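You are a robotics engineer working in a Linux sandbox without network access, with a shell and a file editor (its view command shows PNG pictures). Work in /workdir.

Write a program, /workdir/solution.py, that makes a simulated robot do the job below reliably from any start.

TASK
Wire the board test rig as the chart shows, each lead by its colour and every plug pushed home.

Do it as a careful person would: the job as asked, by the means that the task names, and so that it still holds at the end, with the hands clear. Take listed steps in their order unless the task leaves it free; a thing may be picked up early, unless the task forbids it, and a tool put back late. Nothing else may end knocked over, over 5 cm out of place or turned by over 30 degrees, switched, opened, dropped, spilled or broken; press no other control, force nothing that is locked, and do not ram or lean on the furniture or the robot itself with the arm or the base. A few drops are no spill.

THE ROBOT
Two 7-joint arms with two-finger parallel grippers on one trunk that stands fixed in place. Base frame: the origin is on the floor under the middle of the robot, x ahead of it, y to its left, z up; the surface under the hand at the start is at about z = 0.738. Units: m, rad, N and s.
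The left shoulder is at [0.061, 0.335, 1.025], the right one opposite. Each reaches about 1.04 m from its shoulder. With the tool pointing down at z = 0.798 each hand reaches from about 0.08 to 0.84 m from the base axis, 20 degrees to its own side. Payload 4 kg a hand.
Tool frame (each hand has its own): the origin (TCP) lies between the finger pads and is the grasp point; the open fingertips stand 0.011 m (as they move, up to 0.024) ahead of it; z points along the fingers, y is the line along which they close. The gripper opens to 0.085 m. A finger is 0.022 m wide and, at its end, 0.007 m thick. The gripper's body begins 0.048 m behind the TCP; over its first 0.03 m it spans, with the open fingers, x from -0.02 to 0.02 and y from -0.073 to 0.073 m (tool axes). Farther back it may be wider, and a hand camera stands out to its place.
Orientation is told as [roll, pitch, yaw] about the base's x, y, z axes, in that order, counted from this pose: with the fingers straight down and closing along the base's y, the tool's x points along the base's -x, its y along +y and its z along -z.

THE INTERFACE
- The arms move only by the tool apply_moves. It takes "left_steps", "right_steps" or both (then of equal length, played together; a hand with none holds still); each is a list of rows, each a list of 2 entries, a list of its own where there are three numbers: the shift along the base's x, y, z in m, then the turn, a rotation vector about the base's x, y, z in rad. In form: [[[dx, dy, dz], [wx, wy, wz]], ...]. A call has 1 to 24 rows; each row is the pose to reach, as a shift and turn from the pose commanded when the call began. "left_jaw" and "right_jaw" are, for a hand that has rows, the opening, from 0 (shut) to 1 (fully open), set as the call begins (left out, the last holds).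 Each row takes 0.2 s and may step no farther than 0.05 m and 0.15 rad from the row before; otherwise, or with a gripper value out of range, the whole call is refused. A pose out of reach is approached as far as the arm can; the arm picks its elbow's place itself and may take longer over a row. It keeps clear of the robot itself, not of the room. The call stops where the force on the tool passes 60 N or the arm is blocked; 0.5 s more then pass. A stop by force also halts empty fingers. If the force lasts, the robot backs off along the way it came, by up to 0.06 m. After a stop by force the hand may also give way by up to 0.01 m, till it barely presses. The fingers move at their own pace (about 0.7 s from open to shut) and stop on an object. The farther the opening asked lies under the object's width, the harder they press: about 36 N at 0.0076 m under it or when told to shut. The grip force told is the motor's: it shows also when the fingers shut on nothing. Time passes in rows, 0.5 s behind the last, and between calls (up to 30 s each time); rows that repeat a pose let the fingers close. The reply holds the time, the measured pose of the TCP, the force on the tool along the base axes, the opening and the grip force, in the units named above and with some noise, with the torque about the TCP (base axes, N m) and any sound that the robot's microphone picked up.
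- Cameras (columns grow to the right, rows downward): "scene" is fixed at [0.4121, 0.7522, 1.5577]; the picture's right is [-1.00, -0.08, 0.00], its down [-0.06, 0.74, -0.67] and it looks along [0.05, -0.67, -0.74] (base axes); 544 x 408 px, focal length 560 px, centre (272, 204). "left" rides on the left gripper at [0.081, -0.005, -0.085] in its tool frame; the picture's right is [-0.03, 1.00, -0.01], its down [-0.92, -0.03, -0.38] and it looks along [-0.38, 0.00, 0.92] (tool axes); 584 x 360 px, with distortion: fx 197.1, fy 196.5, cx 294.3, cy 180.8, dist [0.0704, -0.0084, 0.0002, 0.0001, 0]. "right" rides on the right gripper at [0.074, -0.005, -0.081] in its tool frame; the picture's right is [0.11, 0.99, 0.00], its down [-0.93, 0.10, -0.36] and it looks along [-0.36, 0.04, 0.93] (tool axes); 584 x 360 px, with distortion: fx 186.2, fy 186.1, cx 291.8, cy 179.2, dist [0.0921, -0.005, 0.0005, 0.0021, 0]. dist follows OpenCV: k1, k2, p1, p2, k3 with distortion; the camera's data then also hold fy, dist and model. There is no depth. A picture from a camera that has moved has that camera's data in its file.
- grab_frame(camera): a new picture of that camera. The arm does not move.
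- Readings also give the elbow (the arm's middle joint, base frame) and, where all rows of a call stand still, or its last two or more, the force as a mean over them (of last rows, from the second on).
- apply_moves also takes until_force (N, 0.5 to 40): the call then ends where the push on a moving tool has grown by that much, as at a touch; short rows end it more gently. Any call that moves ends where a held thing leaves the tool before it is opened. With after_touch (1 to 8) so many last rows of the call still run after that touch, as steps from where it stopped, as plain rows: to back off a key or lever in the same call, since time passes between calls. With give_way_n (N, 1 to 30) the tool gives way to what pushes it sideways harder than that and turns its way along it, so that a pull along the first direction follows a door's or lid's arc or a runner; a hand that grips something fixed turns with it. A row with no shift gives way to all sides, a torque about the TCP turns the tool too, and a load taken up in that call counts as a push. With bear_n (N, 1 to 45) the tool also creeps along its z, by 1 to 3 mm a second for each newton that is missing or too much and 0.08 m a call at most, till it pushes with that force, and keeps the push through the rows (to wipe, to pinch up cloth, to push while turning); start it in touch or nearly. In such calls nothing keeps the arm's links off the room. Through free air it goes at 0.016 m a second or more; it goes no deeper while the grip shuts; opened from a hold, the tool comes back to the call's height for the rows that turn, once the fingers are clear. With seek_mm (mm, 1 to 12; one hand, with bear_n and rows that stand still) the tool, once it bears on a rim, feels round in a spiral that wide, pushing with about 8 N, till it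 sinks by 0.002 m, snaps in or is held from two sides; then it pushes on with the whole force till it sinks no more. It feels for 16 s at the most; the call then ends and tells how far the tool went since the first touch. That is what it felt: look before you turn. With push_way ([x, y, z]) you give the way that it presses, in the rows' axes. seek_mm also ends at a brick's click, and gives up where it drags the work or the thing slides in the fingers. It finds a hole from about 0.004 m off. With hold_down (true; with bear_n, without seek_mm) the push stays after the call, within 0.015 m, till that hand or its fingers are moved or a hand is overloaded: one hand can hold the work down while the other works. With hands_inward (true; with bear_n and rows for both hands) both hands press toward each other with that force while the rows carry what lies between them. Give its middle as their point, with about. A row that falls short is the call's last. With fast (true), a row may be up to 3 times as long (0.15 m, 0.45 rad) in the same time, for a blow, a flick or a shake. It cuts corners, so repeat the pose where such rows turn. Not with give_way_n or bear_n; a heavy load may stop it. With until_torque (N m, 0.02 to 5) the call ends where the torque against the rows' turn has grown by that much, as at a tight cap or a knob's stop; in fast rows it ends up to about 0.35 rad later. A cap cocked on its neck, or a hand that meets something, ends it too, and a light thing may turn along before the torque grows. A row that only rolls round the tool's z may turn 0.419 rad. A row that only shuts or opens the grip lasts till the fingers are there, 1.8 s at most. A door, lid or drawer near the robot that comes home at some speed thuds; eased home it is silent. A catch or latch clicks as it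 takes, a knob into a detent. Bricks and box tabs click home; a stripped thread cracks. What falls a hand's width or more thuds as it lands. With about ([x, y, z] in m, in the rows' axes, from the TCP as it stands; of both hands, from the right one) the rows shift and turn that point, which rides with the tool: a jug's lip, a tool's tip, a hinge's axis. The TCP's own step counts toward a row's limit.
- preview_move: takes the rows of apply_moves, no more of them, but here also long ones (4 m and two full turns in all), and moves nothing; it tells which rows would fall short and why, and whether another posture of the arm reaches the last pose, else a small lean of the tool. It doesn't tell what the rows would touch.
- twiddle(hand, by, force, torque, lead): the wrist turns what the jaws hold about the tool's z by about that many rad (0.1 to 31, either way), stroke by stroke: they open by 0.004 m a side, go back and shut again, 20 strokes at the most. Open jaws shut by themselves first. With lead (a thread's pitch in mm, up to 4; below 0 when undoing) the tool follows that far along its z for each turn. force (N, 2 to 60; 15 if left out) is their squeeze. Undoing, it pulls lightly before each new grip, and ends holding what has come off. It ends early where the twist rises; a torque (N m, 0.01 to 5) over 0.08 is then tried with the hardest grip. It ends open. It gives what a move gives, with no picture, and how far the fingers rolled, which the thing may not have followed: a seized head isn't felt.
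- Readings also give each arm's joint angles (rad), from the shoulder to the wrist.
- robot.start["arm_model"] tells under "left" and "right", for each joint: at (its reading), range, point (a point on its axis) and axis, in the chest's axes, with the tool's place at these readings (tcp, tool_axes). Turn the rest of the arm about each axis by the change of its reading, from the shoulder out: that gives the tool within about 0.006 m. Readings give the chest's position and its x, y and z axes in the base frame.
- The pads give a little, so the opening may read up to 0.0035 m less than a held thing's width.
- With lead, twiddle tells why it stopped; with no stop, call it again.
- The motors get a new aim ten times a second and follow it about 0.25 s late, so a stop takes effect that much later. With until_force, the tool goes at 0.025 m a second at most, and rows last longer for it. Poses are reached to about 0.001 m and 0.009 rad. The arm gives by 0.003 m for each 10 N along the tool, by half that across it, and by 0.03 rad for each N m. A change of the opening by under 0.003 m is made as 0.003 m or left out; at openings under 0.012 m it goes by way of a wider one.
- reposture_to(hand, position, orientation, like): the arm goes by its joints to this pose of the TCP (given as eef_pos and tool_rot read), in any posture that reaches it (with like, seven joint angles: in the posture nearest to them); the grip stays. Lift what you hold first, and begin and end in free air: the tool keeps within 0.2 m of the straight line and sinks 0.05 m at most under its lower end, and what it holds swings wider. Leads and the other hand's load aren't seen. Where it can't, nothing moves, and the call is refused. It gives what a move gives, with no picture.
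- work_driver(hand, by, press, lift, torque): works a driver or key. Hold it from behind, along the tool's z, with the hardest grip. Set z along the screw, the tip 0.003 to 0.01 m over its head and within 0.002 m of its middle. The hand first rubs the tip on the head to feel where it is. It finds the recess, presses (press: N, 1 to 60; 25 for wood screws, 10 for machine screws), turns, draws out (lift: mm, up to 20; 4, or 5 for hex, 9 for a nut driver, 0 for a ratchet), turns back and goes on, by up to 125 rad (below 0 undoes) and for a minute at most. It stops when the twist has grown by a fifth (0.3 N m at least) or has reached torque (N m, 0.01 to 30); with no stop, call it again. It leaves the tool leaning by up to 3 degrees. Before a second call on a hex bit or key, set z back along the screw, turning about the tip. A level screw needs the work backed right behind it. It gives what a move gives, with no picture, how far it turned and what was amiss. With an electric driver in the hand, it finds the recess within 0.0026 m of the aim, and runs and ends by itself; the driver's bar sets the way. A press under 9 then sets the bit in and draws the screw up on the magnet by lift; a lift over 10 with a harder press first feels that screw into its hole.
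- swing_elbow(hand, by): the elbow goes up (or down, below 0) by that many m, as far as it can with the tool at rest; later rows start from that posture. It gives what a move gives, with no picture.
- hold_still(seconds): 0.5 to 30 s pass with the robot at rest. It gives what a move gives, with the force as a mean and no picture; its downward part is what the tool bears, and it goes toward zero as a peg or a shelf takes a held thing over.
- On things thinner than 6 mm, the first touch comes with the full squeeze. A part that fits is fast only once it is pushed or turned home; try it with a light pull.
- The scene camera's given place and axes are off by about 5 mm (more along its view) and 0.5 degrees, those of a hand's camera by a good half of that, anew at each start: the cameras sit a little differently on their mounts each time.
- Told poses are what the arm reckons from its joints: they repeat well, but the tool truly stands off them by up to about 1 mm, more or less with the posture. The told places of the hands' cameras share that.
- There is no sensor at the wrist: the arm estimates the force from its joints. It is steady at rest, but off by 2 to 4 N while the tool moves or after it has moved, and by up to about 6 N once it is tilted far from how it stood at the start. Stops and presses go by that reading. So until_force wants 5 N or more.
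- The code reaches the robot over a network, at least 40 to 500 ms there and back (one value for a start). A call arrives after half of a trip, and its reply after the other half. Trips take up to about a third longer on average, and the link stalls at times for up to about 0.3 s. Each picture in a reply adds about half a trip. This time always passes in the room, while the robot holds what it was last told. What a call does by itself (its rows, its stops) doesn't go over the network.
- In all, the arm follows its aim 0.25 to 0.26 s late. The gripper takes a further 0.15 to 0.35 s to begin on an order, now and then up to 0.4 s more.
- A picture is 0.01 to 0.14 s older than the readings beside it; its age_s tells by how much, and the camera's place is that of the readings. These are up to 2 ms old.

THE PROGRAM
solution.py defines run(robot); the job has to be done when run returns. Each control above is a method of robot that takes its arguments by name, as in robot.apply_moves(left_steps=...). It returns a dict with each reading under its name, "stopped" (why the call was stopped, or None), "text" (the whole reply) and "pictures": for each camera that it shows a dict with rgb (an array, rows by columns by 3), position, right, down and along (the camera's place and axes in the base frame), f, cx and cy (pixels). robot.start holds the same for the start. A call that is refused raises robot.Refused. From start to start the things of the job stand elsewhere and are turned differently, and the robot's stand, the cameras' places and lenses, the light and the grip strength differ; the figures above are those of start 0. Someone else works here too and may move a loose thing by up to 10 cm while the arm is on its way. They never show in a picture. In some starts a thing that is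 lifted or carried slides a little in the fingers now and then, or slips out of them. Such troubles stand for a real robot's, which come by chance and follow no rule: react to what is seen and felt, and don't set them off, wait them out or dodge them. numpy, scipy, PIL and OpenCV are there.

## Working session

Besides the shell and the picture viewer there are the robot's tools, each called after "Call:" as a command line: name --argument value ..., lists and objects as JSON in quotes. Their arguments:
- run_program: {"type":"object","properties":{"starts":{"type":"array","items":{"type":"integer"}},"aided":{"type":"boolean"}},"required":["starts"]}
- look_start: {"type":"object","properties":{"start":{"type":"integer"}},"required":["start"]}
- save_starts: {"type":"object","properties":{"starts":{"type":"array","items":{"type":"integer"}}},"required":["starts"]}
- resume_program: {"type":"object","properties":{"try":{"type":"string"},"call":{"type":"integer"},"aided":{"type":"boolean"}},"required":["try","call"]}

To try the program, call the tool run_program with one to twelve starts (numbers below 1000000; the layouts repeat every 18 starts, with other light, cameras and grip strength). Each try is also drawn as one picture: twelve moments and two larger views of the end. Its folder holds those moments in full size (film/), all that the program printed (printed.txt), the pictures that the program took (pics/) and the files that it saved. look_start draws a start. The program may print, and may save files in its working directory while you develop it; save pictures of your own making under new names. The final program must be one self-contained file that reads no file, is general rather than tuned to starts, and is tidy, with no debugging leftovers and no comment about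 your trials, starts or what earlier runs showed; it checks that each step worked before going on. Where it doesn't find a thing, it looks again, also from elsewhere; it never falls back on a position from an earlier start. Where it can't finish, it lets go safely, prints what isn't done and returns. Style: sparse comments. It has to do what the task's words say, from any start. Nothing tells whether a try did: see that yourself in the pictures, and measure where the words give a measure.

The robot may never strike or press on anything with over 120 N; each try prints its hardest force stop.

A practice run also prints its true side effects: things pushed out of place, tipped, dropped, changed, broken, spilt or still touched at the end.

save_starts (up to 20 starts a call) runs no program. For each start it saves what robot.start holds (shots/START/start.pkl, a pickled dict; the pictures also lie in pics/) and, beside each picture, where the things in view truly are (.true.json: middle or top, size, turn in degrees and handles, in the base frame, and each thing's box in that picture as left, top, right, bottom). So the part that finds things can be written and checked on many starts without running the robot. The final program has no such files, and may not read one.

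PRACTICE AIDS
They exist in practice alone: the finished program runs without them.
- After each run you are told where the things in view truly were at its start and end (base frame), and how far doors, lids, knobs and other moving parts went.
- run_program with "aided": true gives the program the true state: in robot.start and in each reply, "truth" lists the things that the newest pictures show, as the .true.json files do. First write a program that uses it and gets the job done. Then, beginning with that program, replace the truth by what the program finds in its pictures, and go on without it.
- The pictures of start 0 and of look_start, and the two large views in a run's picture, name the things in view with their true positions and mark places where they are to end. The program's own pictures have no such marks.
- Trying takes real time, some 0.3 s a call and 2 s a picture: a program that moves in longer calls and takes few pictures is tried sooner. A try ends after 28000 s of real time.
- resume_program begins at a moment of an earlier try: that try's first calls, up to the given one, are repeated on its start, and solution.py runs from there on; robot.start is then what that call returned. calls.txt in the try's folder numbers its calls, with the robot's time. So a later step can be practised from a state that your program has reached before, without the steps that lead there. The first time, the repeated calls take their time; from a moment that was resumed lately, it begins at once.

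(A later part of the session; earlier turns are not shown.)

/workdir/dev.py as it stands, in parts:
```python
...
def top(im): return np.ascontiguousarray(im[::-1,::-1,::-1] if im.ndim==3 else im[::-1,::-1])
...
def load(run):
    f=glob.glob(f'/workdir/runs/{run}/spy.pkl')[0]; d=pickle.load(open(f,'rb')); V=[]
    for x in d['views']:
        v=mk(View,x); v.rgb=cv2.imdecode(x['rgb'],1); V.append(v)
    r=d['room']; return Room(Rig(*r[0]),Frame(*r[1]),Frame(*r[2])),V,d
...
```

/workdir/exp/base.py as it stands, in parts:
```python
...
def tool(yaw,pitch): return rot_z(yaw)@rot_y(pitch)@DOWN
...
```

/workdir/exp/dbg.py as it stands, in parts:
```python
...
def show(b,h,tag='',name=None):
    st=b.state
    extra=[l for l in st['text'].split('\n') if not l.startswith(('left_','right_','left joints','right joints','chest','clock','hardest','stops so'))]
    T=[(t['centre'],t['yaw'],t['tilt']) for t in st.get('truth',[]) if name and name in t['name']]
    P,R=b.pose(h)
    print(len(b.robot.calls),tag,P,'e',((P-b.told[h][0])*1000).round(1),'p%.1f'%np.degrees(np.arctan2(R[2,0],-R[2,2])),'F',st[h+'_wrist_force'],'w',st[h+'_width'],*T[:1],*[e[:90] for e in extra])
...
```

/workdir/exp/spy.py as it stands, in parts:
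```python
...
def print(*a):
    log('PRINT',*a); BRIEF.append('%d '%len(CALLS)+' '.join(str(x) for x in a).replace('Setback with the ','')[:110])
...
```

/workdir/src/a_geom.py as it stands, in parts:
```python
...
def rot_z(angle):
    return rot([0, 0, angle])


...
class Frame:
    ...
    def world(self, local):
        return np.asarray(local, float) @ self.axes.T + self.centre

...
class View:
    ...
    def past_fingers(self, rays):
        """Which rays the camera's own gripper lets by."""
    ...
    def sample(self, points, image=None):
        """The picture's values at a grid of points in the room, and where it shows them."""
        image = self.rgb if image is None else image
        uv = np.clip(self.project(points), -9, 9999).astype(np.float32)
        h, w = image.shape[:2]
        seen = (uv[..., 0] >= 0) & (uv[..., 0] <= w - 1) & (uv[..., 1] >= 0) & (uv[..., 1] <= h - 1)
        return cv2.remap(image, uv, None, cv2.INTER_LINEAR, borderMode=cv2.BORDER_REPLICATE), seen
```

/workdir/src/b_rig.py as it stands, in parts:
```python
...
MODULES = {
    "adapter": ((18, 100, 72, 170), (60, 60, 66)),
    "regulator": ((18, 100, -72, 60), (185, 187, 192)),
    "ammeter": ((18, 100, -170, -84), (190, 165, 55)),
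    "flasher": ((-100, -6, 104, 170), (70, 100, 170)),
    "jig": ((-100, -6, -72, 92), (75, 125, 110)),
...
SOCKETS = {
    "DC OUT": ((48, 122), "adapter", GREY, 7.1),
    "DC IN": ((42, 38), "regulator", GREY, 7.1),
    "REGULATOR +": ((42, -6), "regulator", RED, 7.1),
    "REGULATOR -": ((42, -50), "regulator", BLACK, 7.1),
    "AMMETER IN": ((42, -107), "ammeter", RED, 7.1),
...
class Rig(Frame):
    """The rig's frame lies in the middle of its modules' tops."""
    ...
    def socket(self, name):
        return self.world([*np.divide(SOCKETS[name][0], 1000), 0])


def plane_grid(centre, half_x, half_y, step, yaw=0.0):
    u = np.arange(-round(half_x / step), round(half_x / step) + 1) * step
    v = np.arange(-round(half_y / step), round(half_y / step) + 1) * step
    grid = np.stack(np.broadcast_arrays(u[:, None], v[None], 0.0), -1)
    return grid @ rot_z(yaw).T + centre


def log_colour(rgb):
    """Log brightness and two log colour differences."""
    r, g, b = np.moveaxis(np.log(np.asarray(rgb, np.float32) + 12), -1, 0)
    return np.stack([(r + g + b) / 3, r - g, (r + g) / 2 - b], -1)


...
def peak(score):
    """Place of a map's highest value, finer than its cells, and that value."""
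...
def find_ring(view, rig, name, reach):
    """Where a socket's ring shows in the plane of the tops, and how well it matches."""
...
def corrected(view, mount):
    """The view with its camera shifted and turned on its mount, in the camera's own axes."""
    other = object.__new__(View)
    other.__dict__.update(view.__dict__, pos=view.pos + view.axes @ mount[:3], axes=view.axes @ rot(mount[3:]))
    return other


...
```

View /workdir/tmp/a.png

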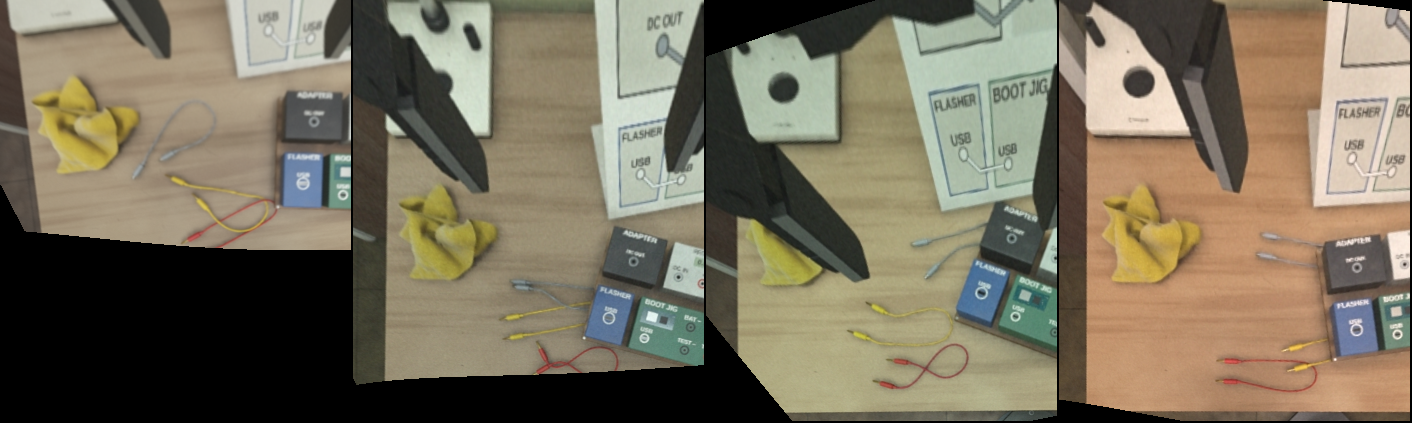

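```bash
cd /workdir; cat >> src/b_rig.py <<'E'


def agreement(image, seen, pattern, known):
    """Correlation of a colour pattern with a picture at every shift, over what both show, and how many cells that is."""
    def slide(a, b):
        return cv2.matchTemplate((a * seen).astype(np.float32), (b * known).astype(np.float32), cv2.TM_CCORR)

    count = np.maximum(slide(1, 1), 1)
    product, own, wanted = 0, slide((image ** 2).sum(-1), 1), slide(1, (pattern ** 2).sum(-1))
    for a, b in zip(cv2.split(image), cv2.split(pattern)):
        sum_a, sum_b = slide(a, 1), slide(1, b)
        product, own, wanted = product + slide(a, b) - sum_a * sum_b / count, own - sum_a ** 2 / count, wanted - sum_b ** 2 / count
    return product / np.sqrt((np.abs(own) + 0.002 * count) * (np.abs(wanted) + 0.002 * count)), count


class RigTop:
    """A picture of the empty rig from above, to tell later where it stands and which sockets show."""

    def __init__(self, views, rig):
        grid = plane_grid(0, 0.1, 0.17, 0.001)
        x, y, _ = grid.transpose(2, 0, 1) * 1000
        faces = np.any([(x0 < x) & (x < x1) & (y0 < y) & (y < y1) for (x0, x1, y0, y1), _ in MODULES.values()], 0)
        self.image, weights = np.zeros(grid.shape, np.float32), np.zeros(x.shape)
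        for view in views:
            image, seen = self.flat(view, rig.world(grid))
            if (seen & faces & (weights > 0)).any():
                image -= np.median((image - self.image)[seen & faces & (weights > 0)], 0)
            weight = seen * faces * ((view.pos[2] - rig.top) / ((rig.world(grid) - view.pos) ** 2).sum(-1)) ** 6
            weights += weight
            self.image += (image - self.image) * (weight / np.maximum(weights, 1e-9))[..., None]
        self.known = weights > 0

    @staticmethod
    def flat(view, points):
        rgb, seen = view.sample(points)
        return log_colour(rgb) - np.float32([4.8, 0, 0]), seen & view.past_fingers(points - view.pos)

    def match(self, view, rig, cell, reach, turns):
        """The best score, and the pose that has it, within so many cells (mm each) and these turns (degrees)."""
        pattern, best = cv2.blur(self.image, (cell, cell))[::cell, ::cell], (0.0, rig)
        for yaw in rig.yaw + np.radians(turns):
            points = plane_grid(rig.centre, 0.1 + reach * cell / 1000, 0.17 + reach * cell / 1000, cell / 1000, yaw)
            score, count = agreement(*self.flat(view, points), pattern, self.known[::cell, ::cell])
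            at, value = peak(score * np.minimum(count * cell ** 2 / 9000, 1))
            if value > best[0]:
                best = value, Rig(*rig.centre + rot_z(yaw) @ [*(at - reach) * cell / 1000, 0], yaw)
        return best

    def locate(self, view, rig):
        """The rig's pose in a picture, or None."""
        near, far = [self.match(view, start, 1, 7, np.arange(-2, 2.1, 0.5))
                     for start in (rig, self.match(view, rig, 5, 30, np.arange(-39, 40, 3))[1])]
        score, rig = far if far[0] > near[0] + 0.02 else near
        return rig if score > 0.7 else None

    def bareness(self, view, rig, name):
        """How much a socket looks as it did when empty, up to 1."""
        x, y = np.add(SOCKETS[name][0], (100, 170))
        around = np.s_[x - 9:x + 10, y - 9:y + 10]
        score, count = agreement(*self.flat(view, plane_grid(rig.socket(name), 0.012, 0.012, 0.001, rig.yaw)),
                                 self.image[around], self.known[around] & (np.hypot(*np.mgrid[-9:10, -9:10]) < 9.5))
        return (score * (count > 250)).max()
E
cat > t7.py <<'E'
from dev import *
import warnings; ims=[]
for s in (0,1,3,9,11):
    room,V,d=load('023_start%d'%s); rig=room.rig; S=[v for v in V if v.tag=='survey' and v.camera!='scene']
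    S=[corrected(v,d['mounts'][v.camera]) for v in S[2:-1] if np.linalg.norm(v.pos-rig.centre)<0.33][:8]
    T=RigTop(S,rig); ims.append(top((np.exp(T.image[...,0]+4.8)*T.known).clip(0,255).astype(np.uint8))); out=[]
    for v in V:
        if v.tag=='insert':
            t=time.time(); r=T.locate(v,rig); t=time.time()-t; name=min(SOCKETS,key=lambda n:np.linalg.norm((rig.socket(n)-v.tool[0])[:2]))
            if r is None: out.append('%d None'%v.n); continue
            ring,sc=find_ring(v,r,name,0.006)
            out.append('%d s%.2f d%s y%.1f ring%s %.2f bare%.2f/%.2f'%(v.n,T.match(v,r,1,3,[0])[0],((r.socket(name)-rig.socket(name))[:2]*1000).round(1),np.degrees(r.yaw-rig.yaw),((ring-r.socket(name))[:2]*1000).round(1),sc,T.bareness(v,r,name),max([T.bareness(v,r,n) for n in v.filled],default=0)))
    print(s,len(S),round(t,1),'; '.join(out))
grid(ims,5)
E
python3 t7.py
```

```text
0 8 0.7 54 s0.90 d[0.1 0.2] y0.0 ring[-0. -0.] 0.91 bare0.71/0.00; 162 s0.86 d[ 0.3 -0.2] y0.0 ring[-0.1 -0.1] 0.96 bare0.60/0.40; 285 s0.94 d[-0.3 -0.4] y0.0 ring[-0.   0.1] 0.97 bare0.90/0.00; 405 s0.91 d[-0.2 -0.5] y0.0 ring[-0.2  0.1] 0.94 bare0.93/0.60; 433 s0.85 d[-0.2 -0.1] y0.0 ring[ 0.1 -0.2] 0.89 bare0.73/0.47; 544 s0.87 d[7.8 5.3] y-6.5 ring[-0.4 -0.1] 0.96 bare0.90/0.39; 600 s0.89 d[7.  4.9] y-7.0 ring[0.2 0.2] 0.98 bare0.95/0.38; 632 s0.85 d[19.4  3. ] y-7.0 ring[-0.4  0.2] 0.94 bare0.58/0.37
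1 8 0.7 56 s0.91 d[-0.2 -1. ] y0.0 ring[-0.2  0. ] 0.88 bare0.28/0.00; 162 s0.81 d[0.3 0. ] y0.0 ring[-0.1 -0. ] 0.88 bare0.22/0.62; 190 s0.82 d[-0.1 -0.5] y0.0 ring[-0.1 -0.4] 0.98 bare0.89/0.16; 244 s0.87 d[-0.5 -0. ] y0.0 ring[-0.1  0.2] 0.84 bare0.91/0.62; 270 s0.81 d[-0.8 -0.2] y0.0 ring[0.2 0.2] 0.98 bare0.93/0.62; 304 s0.84 d[-0.6 -0.1] y0.0 ring[0.1 0.1] 0.97 bare0.94/0.62; 412 s0.81 d[-0.5 -0. ] y0.0 ring[0.2 0.1] 0.96 bare0.90/0.54; 438 s0.70 d[-0.6 -0.3] y0.0 ring[ 0. -0.] 0.55 bare0.10/0.47; 475 s0.82 d[ 0.7 -0.8] y0.0 ring[-0.2  0.1] 0.94 bare0.92/0.45; 611 s0.80 d[-0.1 -1. ] y0.0 ring[-0.1 -0.1] 0.74 bare0.75/0.47
3 8 0.7 67 s0.96 d[0.  0.2] y0.0 ring[-0.  -0.1] 0.98 bare0.92/0.00; 194 s0.94 d[-0.1  0.3] y0.0 ring[-0.  -0.1] 0.94 bare0.95/0.22; 221 s0.93 d[-0.1  0.3] y0.0 ring[-0.1 -0.1] 0.96 bare0.93/0.46; 321 s0.93 d[-0.   0.4] y0.0 ring[-0.1 -0.1] 0.94 bare0.73/0.44; 350 s0.86 d[-0.   0.4] y0.0 ring[-0. -0.] 0.84 bare0.72/0.47
9 8 0.7 57 s0.76 d[-5.2 -2.6] y1.0 ring[6.  2.7] -1.00 bare0.18/0.00; 162 s0.77 d[-0.2 -0.5] y0.5 ring[0.3 0.2] 0.72 bare0.89/-0.00; 268 s0.77 d[0.2 0.7] y0.0 ring[-0.3  0.1] 0.98 bare0.93/0.42; 373 s0.72 d[0.5 0.2] y0.0 ring[-0.1  0.3] 0.61 bare0.44/0.33; 472 s0.84 d[0.9 0.2] y0.0 ring[-0.2  0.2] 0.98 bare0.95/0.00; 660 s0.76 d[-99.3 112.1] y27.0 ring[1.8 6. ] -1.00 bare0.00/0.28; 701 s0.77 d[-99.  112.1] y27.0 ring[3.2 0.4] 0.15 bare0.00/0.29; 743 s0.77 d[-98.9 112.1] y27.0 ring[-0.3 -1.3] 0.20 bare0.00/0.30
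11 8 0.7 70 s0.84 d[0.4 0.3] y0.0 ring[-0.1  0.2] 0.98 bare0.94/0.00; 177 s0.86 d[-0.7  0.1] y0.0 ring[0.2 0.2] 0.98 bare0.91/0.54; 274 s0.91 d[-0.7  0.3] y0.0 ring[ 0.4 -0. ] 0.75 bare0.89/0.66; 310 s0.81 d[-0.4  0.3] y0.0 ring[-0.1  0.1] 0.97 bare0.94/0.58
```

```bash
cd /workdir && wc -l src/*.py && cat b.sh && cat ed.py
```

```text
  114 src/a_geom.py
  206 src/b_rig.py
  123 src/b_room.py
   74 src/c_arm.py
  314 src/d_motion.py
  194 src/e_plugs.py
   69 src/f_survey.py
  221 src/g_hands.py
  148 src/h_job.py
 1463 total
./build.sh src/a_geom.py src/b_rig.py src/b_room.py src/c_arm.py src/d_motion.py src/e_plugs.py src/f_survey.py src/g_hands.py src/h_job.py "$@"
def sub(f,a,b,n=1):
    f=f if '/' in f or f.endswith('.py') else __import__('glob').glob('/workdir/src/'+f+'_*.py')[0]
    t=open(f).read(); assert t.count(a)>=1 and (n==0 or t.count(a)==1),(f,a,t.count(a)); open(f,'w').write(t.replace(a,b))
def fn(f,name,new):
    """replace a def (any indent) by new text"""
    import re
    f=__import__('glob').glob('/workdir/src/'+f+'_*.py')[0]; t=open(f).read()
    m=re.search(r'^( *)def '+name+r'\(.*\n(?:\1 +.*\n|\n)*',t,flags=re.M); assert m,name
    old=m.group(0); tail=old[len(old.rstrip('\n')):]
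    open(f,'w').write(t[:m.start()]+(new.strip('\n')+tail if new else '')+t[m.end():])
```

```bash
cd /workdir && cat src/a_geom.py src/b_rig.py
```

```text
from collections import namedtuple

import cv2
import numpy as np
from scipy import ndimage
from scipy.optimize import least_squares, linear_sum_assignment, minimize
from scipy.spatial.transform import Rotation

DOWN = np.diag([-1.0, 1.0, -1.0])
UP = np.array([0.0, 0.0, 1.0])
HANDS = ("left", "right")


class Trouble(Exception):
    """A step did not work."""


def unit(v):
    v = np.asarray(v, float)
    return v / max(np.linalg.norm(v), 1e-12)


def rot(vec):
    return cv2.Rodrigues(np.asarray(vec, float))[0]


def rot_z(angle):
    return rot([0, 0, angle])


def rot_y(angle):
    return rot([0, angle, 0])


def rotvec(matrix):
    return Rotation.from_matrix(matrix).as_rotvec()


def wrap(angle):
    return (angle + np.pi) % (2 * np.pi) - np.pi


class Frame:
    """An upright frame: its origin and its turn about the vertical."""

    def __init__(self, x, y, z, yaw):
        self.centre, self.yaw, self.axes = np.array([x, y, z]), yaw, rot_z(yaw)

    def world(self, local):
        return np.asarray(local, float) @ self.axes.T + self.centre

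    def local(self, points):
        return (np.asarray(points, float) - self.centre) @ self.axes


class View:
    """A picture with its camera's pose and lens."""

    def __init__(self, data):
        self.rgb = np.ascontiguousarray(data["rgb"])
        self.pos = np.array(data["position"], float)
        u, _, vt = np.linalg.svd(np.column_stack([data["right"], data["down"], data["along"]]))
        self.axes = u @ vt
        self.f = np.array([data["f"], data.get("fy", data["f"])], float)
        self.c = np.array([data["cx"], data["cy"]], float)
        self.dist = np.array(data.get("dist", np.zeros(5)), float)
        self.tool, self.width = None, None

    def project(self, points):
        q = (np.asarray(points, float) - self.pos) @ self.axes
        z = np.maximum(q[..., 2], 1e-4)
        x, y = q[..., 0] / z, q[..., 1] / z
        r2 = np.minimum(x * x + y * y, 3.2)
        k1, k2, p1, p2, k3 = self.dist
        gain = 1 + r2 * (k1 + r2 * (k2 + r2 * k3))
        u = x * gain + 2 * p1 * x * y + p2 * (r2 + 2 * x * x)
        v = y * gain + p1 * (r2 + 2 * y * y) + 2 * p2 * x * y
        return np.stack([u, v], -1) * self.f + self.c

    def rays(self, pixels):
        pixels = np.asarray(pixels, float)
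        matrix = np.array([[self.f[0], 0, self.c[0]], [0, self.f[1], self.c[1]], [0, 0, 1]])
        flat = cv2.undistortPointsIter(pixels.reshape(-1, 1, 2), matrix, self.dist, None, None,
                                       (cv2.TERM_CRITERIA_COUNT, 20, 0))[:, 0]
        rays = np.column_stack([flat, np.ones(len(flat))]) @ self.axes.T
        rays /= np.linalg.norm(rays, axis=1, keepdims=True)
        return rays.reshape(pixels.shape[:-1] + (3,))

    def all_rays(self):
        h, w = self.rgb.shape[:2]
        coarse = np.stack(np.meshgrid(*[(np.arange(n // 4) + 0.5) * n / (n // 4) - 0.5 for n in (w, h)]), -1)
        return cv2.resize(self.rays(coarse), (w, h))

    def past_fingers(self, rays):
        """Which rays the camera's own gripper lets by."""
        if self.tool is None:
            return np.ones(rays.shape[:-1], bool)
        eye, rays = (self.pos - self.tool[0]) @ self.tool[1], rays @ self.tool[1]
        front, back = [eye + rays * ((x - eye[0]) / np.minimum(rays[..., :1], -1e-6)) for x in (0.012, -0.012)]
        end = 0.027 - 1.75 * self.width ** 2
        inside = np.abs(back[..., 1]) < np.minimum(self.width / 2 - 0.003, 0.065 + front[..., 2])
        outside = np.abs(front[..., 1]) > self.width / 2 + 0.014 + 0.55 * (end - front[..., 2])
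        return (front[..., 2] > end) | (inside | outside) & (front[..., 2] > -0.04)

    def on_plane(self, rays, z):
        return self.pos + rays * ((z - self.pos[2]) / np.minimum(rays[..., 2:], -1e-6))

    def sample(self, points, image=None):
        """The picture's values at a grid of points in the room, and where it shows them."""
        image = self.rgb if image is None else image
        uv = np.clip(self.project(points), -9, 9999).astype(np.float32)
        h, w = image.shape[:2]
        seen = (uv[..., 0] >= 0) & (uv[..., 0] <= w - 1) & (uv[..., 1] >= 0) & (uv[..., 1] <= h - 1)
        return cv2.remap(image, uv, None, cv2.INTER_LINEAR, borderMode=cv2.BORDER_REPLICATE), seen
from a_geom import *

# The rig in its own frame (mm): x away from the reader of its labels, y to the left.
MODULES = {
    "adapter": ((18, 100, 72, 170), (60, 60, 66)),
    "regulator": ((18, 100, -72, 60), (185, 187, 192)),
    "ammeter": ((18, 100, -170, -84), (190, 165, 55)),
    "flasher": ((-100, -6, 104, 170), (70, 100, 170)),
    "jig": ((-100, -6, -72, 92), (75, 125, 110)),
    "voltmeter": ((-100, -6, -170, -84), (200, 105, 70)),
}
RED, BLACK, GREY, WHITE = (185, 55, 55), (45, 45, 48), (135, 138, 150), (230, 230, 235)
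# Socket: place, module, ring colour, ring radius.
SOCKETS = {
    "DC OUT": ((48, 122), "adapter", GREY, 7.1),
    "DC IN": ((42, 38), "regulator", GREY, 7.1),
    "REGULATOR +": ((42, -6), "regulator", RED, 7.1),
    "REGULATOR -": ((42, -50), "regulator", BLACK, 7.1),
    "AMMETER IN": ((42, -107), "ammeter", RED, 7.1),
    "AMMETER OUT": ((42, -149), "ammeter", RED, 7.1),
    "FLASHER USB": ((-60, 138), "flasher", WHITE, 9.4),
    "JIG USB": ((-78, 68), "jig", WHITE, 7.1),
    "BAT -": ((-38, -6), "jig", BLACK, 7.1),
    "BAT +": ((-38, -50), "jig", RED, 7.1),
    "TEST -": ((-80, -6), "jig", BLACK, 7.1),
    "TEST +": ((-80, -50), "jig", RED, 7.1),
    "VOLTMETER -": ((-80, -107), "voltmeter", BLACK, 7.1),
    "VOLTMETER +": ((-80, -149), "voltmeter", RED, 7.1),
}
RIG_HEIGHT = 0.050
NOMINAL_TABLE = 0.738


class Rig(Frame):
    """The rig's frame lies in the middle of its modules' tops."""

    def __init__(self, x, y, z, yaw):
        super().__init__(x, y, z, yaw)
        self.top, self.table = z, z - RIG_HEIGHT

    def socket(self, name):
        return self.world([*np.divide(SOCKETS[name][0], 1000), 0])


def plane_grid(centre, half_x, half_y, step, yaw=0.0):
    u = np.arange(-round(half_x / step), round(half_x / step) + 1) * step
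    v = np.arange(-round(half_y / step), round(half_y / step) + 1) * step
    grid = np.stack(np.broadcast_arrays(u[:, None], v[None], 0.0), -1)
    return grid @ rot_z(yaw).T + centre


def log_colour(rgb):
    """Log brightness and two log colour differences."""
    r, g, b = np.moveaxis(np.log(np.asarray(rgb, np.float32) + 12), -1, 0)
    return np.stack([(r + g + b) / 3, r - g, (r + g) / 2 - b], -1)


def spot_rig(view):
    """Coarse pose of the rig from the colours of its modules, with a score up to 1."""
    step, z = 0.005, NOMINAL_TABLE + RIG_HEIGHT
    want = log_colour([colour for _, colour in MODULES.values()])
    want -= want.mean(0)
    best = (0.0, None)
    for yaw in np.radians(np.arange(-75, 76, 2.0)):
        grid = plane_grid(np.array([0.5, 0, z]), 0.36, 0.5, step, yaw)
        rgb, seen = view.sample(grid)
        image = log_colour(rgb)
        means, spread, inside = [], 0, 1
        for (x0, x1, y0, y1), _ in MODULES.values():
            size = (int((y1 - y0) / 1000 / step) | 1, int((x1 - x0) / 1000 / step) | 1)
            shift = (-round((x0 + x1) / 2000 / step), -round((y0 + y1) / 2000 / step))
            mean = cv2.blur(image, size)
            means.append(np.roll(mean, shift, (0, 1)))
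            spread = spread + np.roll((cv2.blur(image ** 2, size) - mean ** 2).sum(-1), shift, (0, 1))
            inside = inside * np.roll(seen, shift, (0, 1))
        means = np.array(means) - np.mean(means, 0)
        energy = ((means ** 2).sum((0, 3)) + spread + 0.02) * (want ** 2).sum()
        score = inside * np.einsum("mijc,mc->ij", means, want) / np.sqrt(energy)
        at = np.unravel_index(score.argmax(), score.shape)
        if score[at] > best[0]:
            best = (score[at], Rig(*grid[at], yaw))
    return best


def peak(score):
    """Place of a map's highest value, finer than its cells, and that value."""
    i, j = np.unravel_index(score.argmax(), score.shape)
    if not (0 < i < score.shape[0] - 1 and 0 < j < score.shape[1] - 1):
        return np.array([i, j], float), -1.0
    fine = [0.5 * (a - c) / min(a - 2 * b + c, -1e-9) for a, b, c in (score[i - 1:i + 2, j], score[i, j - 1:j + 2])]
    return np.array([i, j]) + fine, score[i, j]


def find_ring(view, rig, name, reach):
    """Where a socket's ring shows in the plane of the tops, and how well it matches."""
    _, module, colour, radius = SOCKETS[name]
    step = 0.0003
    half = round((radius + 3.2) / 1000 / step)
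    size = half * step + reach
    grid = plane_grid(rig.socket(name), size, size, step)
    rgb, seen = view.sample(grid)
    if seen.mean() < 0.8:
        return rig.socket(name), -1.0
    image = rgb.astype(np.float32) @ unit(np.subtract(colour, MODULES[module][1])).astype(np.float32)
    off = np.abs(np.hypot(*np.mgrid[-half:half + 1, -half:half + 1]) * step * 1000 - radius)
    ring = np.exp(-0.5 * (off / 1.3) ** 2).astype(np.float32)
    score = cv2.matchTemplate(image, ring, cv2.TM_CCOEFF_NORMED, mask=(off < 2.8).astype(np.float32))
    at, value = peak(np.nan_to_num(score, nan=0, posinf=0, neginf=0))
    return grid[half, half] + [*(at * step), 0], value


def find_rings(view, rig, reach):
    """Pixels of the sockets that show clearly."""
    found = {}
    for name in SOCKETS:
        point, score = find_ring(view, rig, name, reach)
        if score > 0.6:
            found[name] = view.project(point)
    return found


def corrected(view, mount):
    """The view with its camera shifted and turned on its mount, in the camera's own axes."""
    other = object.__new__(View)
    other.__dict__.update(view.__dict__, pos=view.pos + view.axes @ mount[:3], axes=view.axes @ rot(mount[3:]))
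    return other


def adjust(rig, shots):
    """Fits the rig's pose and both cameras' mounts to the rings in (hand, view, rings) shots."""
    def unpack(x):
        return Rig(*x[:4]), dict(zip(HANDS, x[4:16].reshape(2, 6))), x[16:].reshape(-1, 6)

    def residuals(x):
        fit, mounts, play = unpack(x)
        out = [(x[4:16].reshape(2, 6) / [0.004, 0.004, 0.005, 0.006, 0.006, 0.006]).ravel() * 0.3,
               (play / [0.0004, 0.0004, 0.0004, 0.001, 0.001, 0.001]).ravel() * 0.3]
        for (hand, view, rings), extra in zip(shots, play):
            points = np.array([fit.socket(name) for name in rings])
            out.append((corrected(view, mounts[hand] + extra).project(points) - list(rings.values())).ravel())
        return np.concatenate(out)

    start = np.concatenate([rig.centre, [rig.yaw], np.zeros(12 + 6 * len(shots))])
    return unpack(least_squares(residuals, start, loss="soft_l1", f_scale=0.5, x_scale=0.001).x)


def agreement(image, seen, pattern, known):
    """Correlation of a colour pattern with a picture at every shift, over what both show, and how many cells that is."""
    def slide(a, b):
        return cv2.matchTemplate((a * seen).astype(np.float32), (b * known).astype(np.float32), cv2.TM_CCORR)

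    count = np.maximum(slide(1, 1), 1)
    product, own, wanted = 0, slide((image ** 2).sum(-1), 1), slide(1, (pattern ** 2).sum(-1))
    for a, b in zip(cv2.split(image), cv2.split(pattern)):
        sum_a, sum_b = slide(a, 1), slide(1, b)
        product, own, wanted = product + slide(a, b) - sum_a * sum_b / count, own - sum_a ** 2 / count, wanted - sum_b ** 2 / count
    return product / np.sqrt((np.abs(own) + 0.002 * count) * (np.abs(wanted) + 0.002 * count)), count


class RigTop:
    """A picture of the empty rig from above, to tell later where it stands and which sockets show."""

    def __init__(self, views, rig):
        grid = plane_grid(0, 0.1, 0.17, 0.001)
        x, y, _ = grid.transpose(2, 0, 1) * 1000
        faces = np.any([(x0 < x) & (x < x1) & (y0 < y) & (y < y1) for (x0, x1, y0, y1), _ in MODULES.values()], 0)
        self.image, weights = np.zeros(grid.shape, np.float32), np.zeros(x.shape)
        for view in views:
            image, seen = self.flat(view, rig.world(grid))
            if (seen & faces & (weights > 0)).any():
                image -= np.median((image - self.image)[seen & faces & (weights > 0)], 0)
            weight = seen * faces * ((view.pos[2] - rig.top) / ((rig.world(grid) - view.pos) ** 2).sum(-1)) ** 6
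            weights += weight
            self.image += (image - self.image) * (weight / np.maximum(weights, 1e-9))[..., None]
        self.known = weights > 0

    @staticmethod
    def flat(view, points):
        rgb, seen = view.sample(points)
        return log_colour(rgb) - np.float32([4.8, 0, 0]), seen & view.past_fingers(points - view.pos)

    def match(self, view, rig, cell, reach, turns):
        """The best score, and the pose that has it, within so many cells (mm each) and these turns (degrees)."""
        pattern, best = cv2.blur(self.image, (cell, cell))[::cell, ::cell], (0.0, rig)
        for yaw in rig.yaw + np.radians(turns):
            points = plane_grid(rig.centre, 0.1 + reach * cell / 1000, 0.17 + reach * cell / 1000, cell / 1000, yaw)
            score, count = agreement(*self.flat(view, points), pattern, self.known[::cell, ::cell])
            at, value = peak(score * np.minimum(count * cell ** 2 / 9000, 1))
            if value > best[0]:
                best = value, Rig(*rig.centre + rot_z(yaw) @ [*(at - reach) * cell / 1000, 0], yaw)
        return best

    def locate(self, view, rig):
        """The rig's pose in a picture, or None."""
        near, far = [self.match(view, start, 1, 7, np.arange(-2, 2.1, 0.5))
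                     for start in (rig, self.match(view, rig, 5, 30, np.arange(-39, 40, 3))[1])]
        score, rig = far if far[0] > near[0] + 0.02 else near
        return rig if score > 0.7 else None

    def bareness(self, view, rig, name):
        """How much a socket looks as it did when empty, up to 1."""
        x, y = np.add(SOCKETS[name][0], (100, 170))
        around = np.s_[x - 9:x + 10, y - 9:y + 10]
        score, count = agreement(*self.flat(view, plane_grid(rig.socket(name), 0.012, 0.012, 0.001, rig.yaw)),
                                 self.image[around], self.known[around] & (np.hypot(*np.mgrid[-9:10, -9:10]) < 9.5))
        return (score * (count > 250)).max()
```

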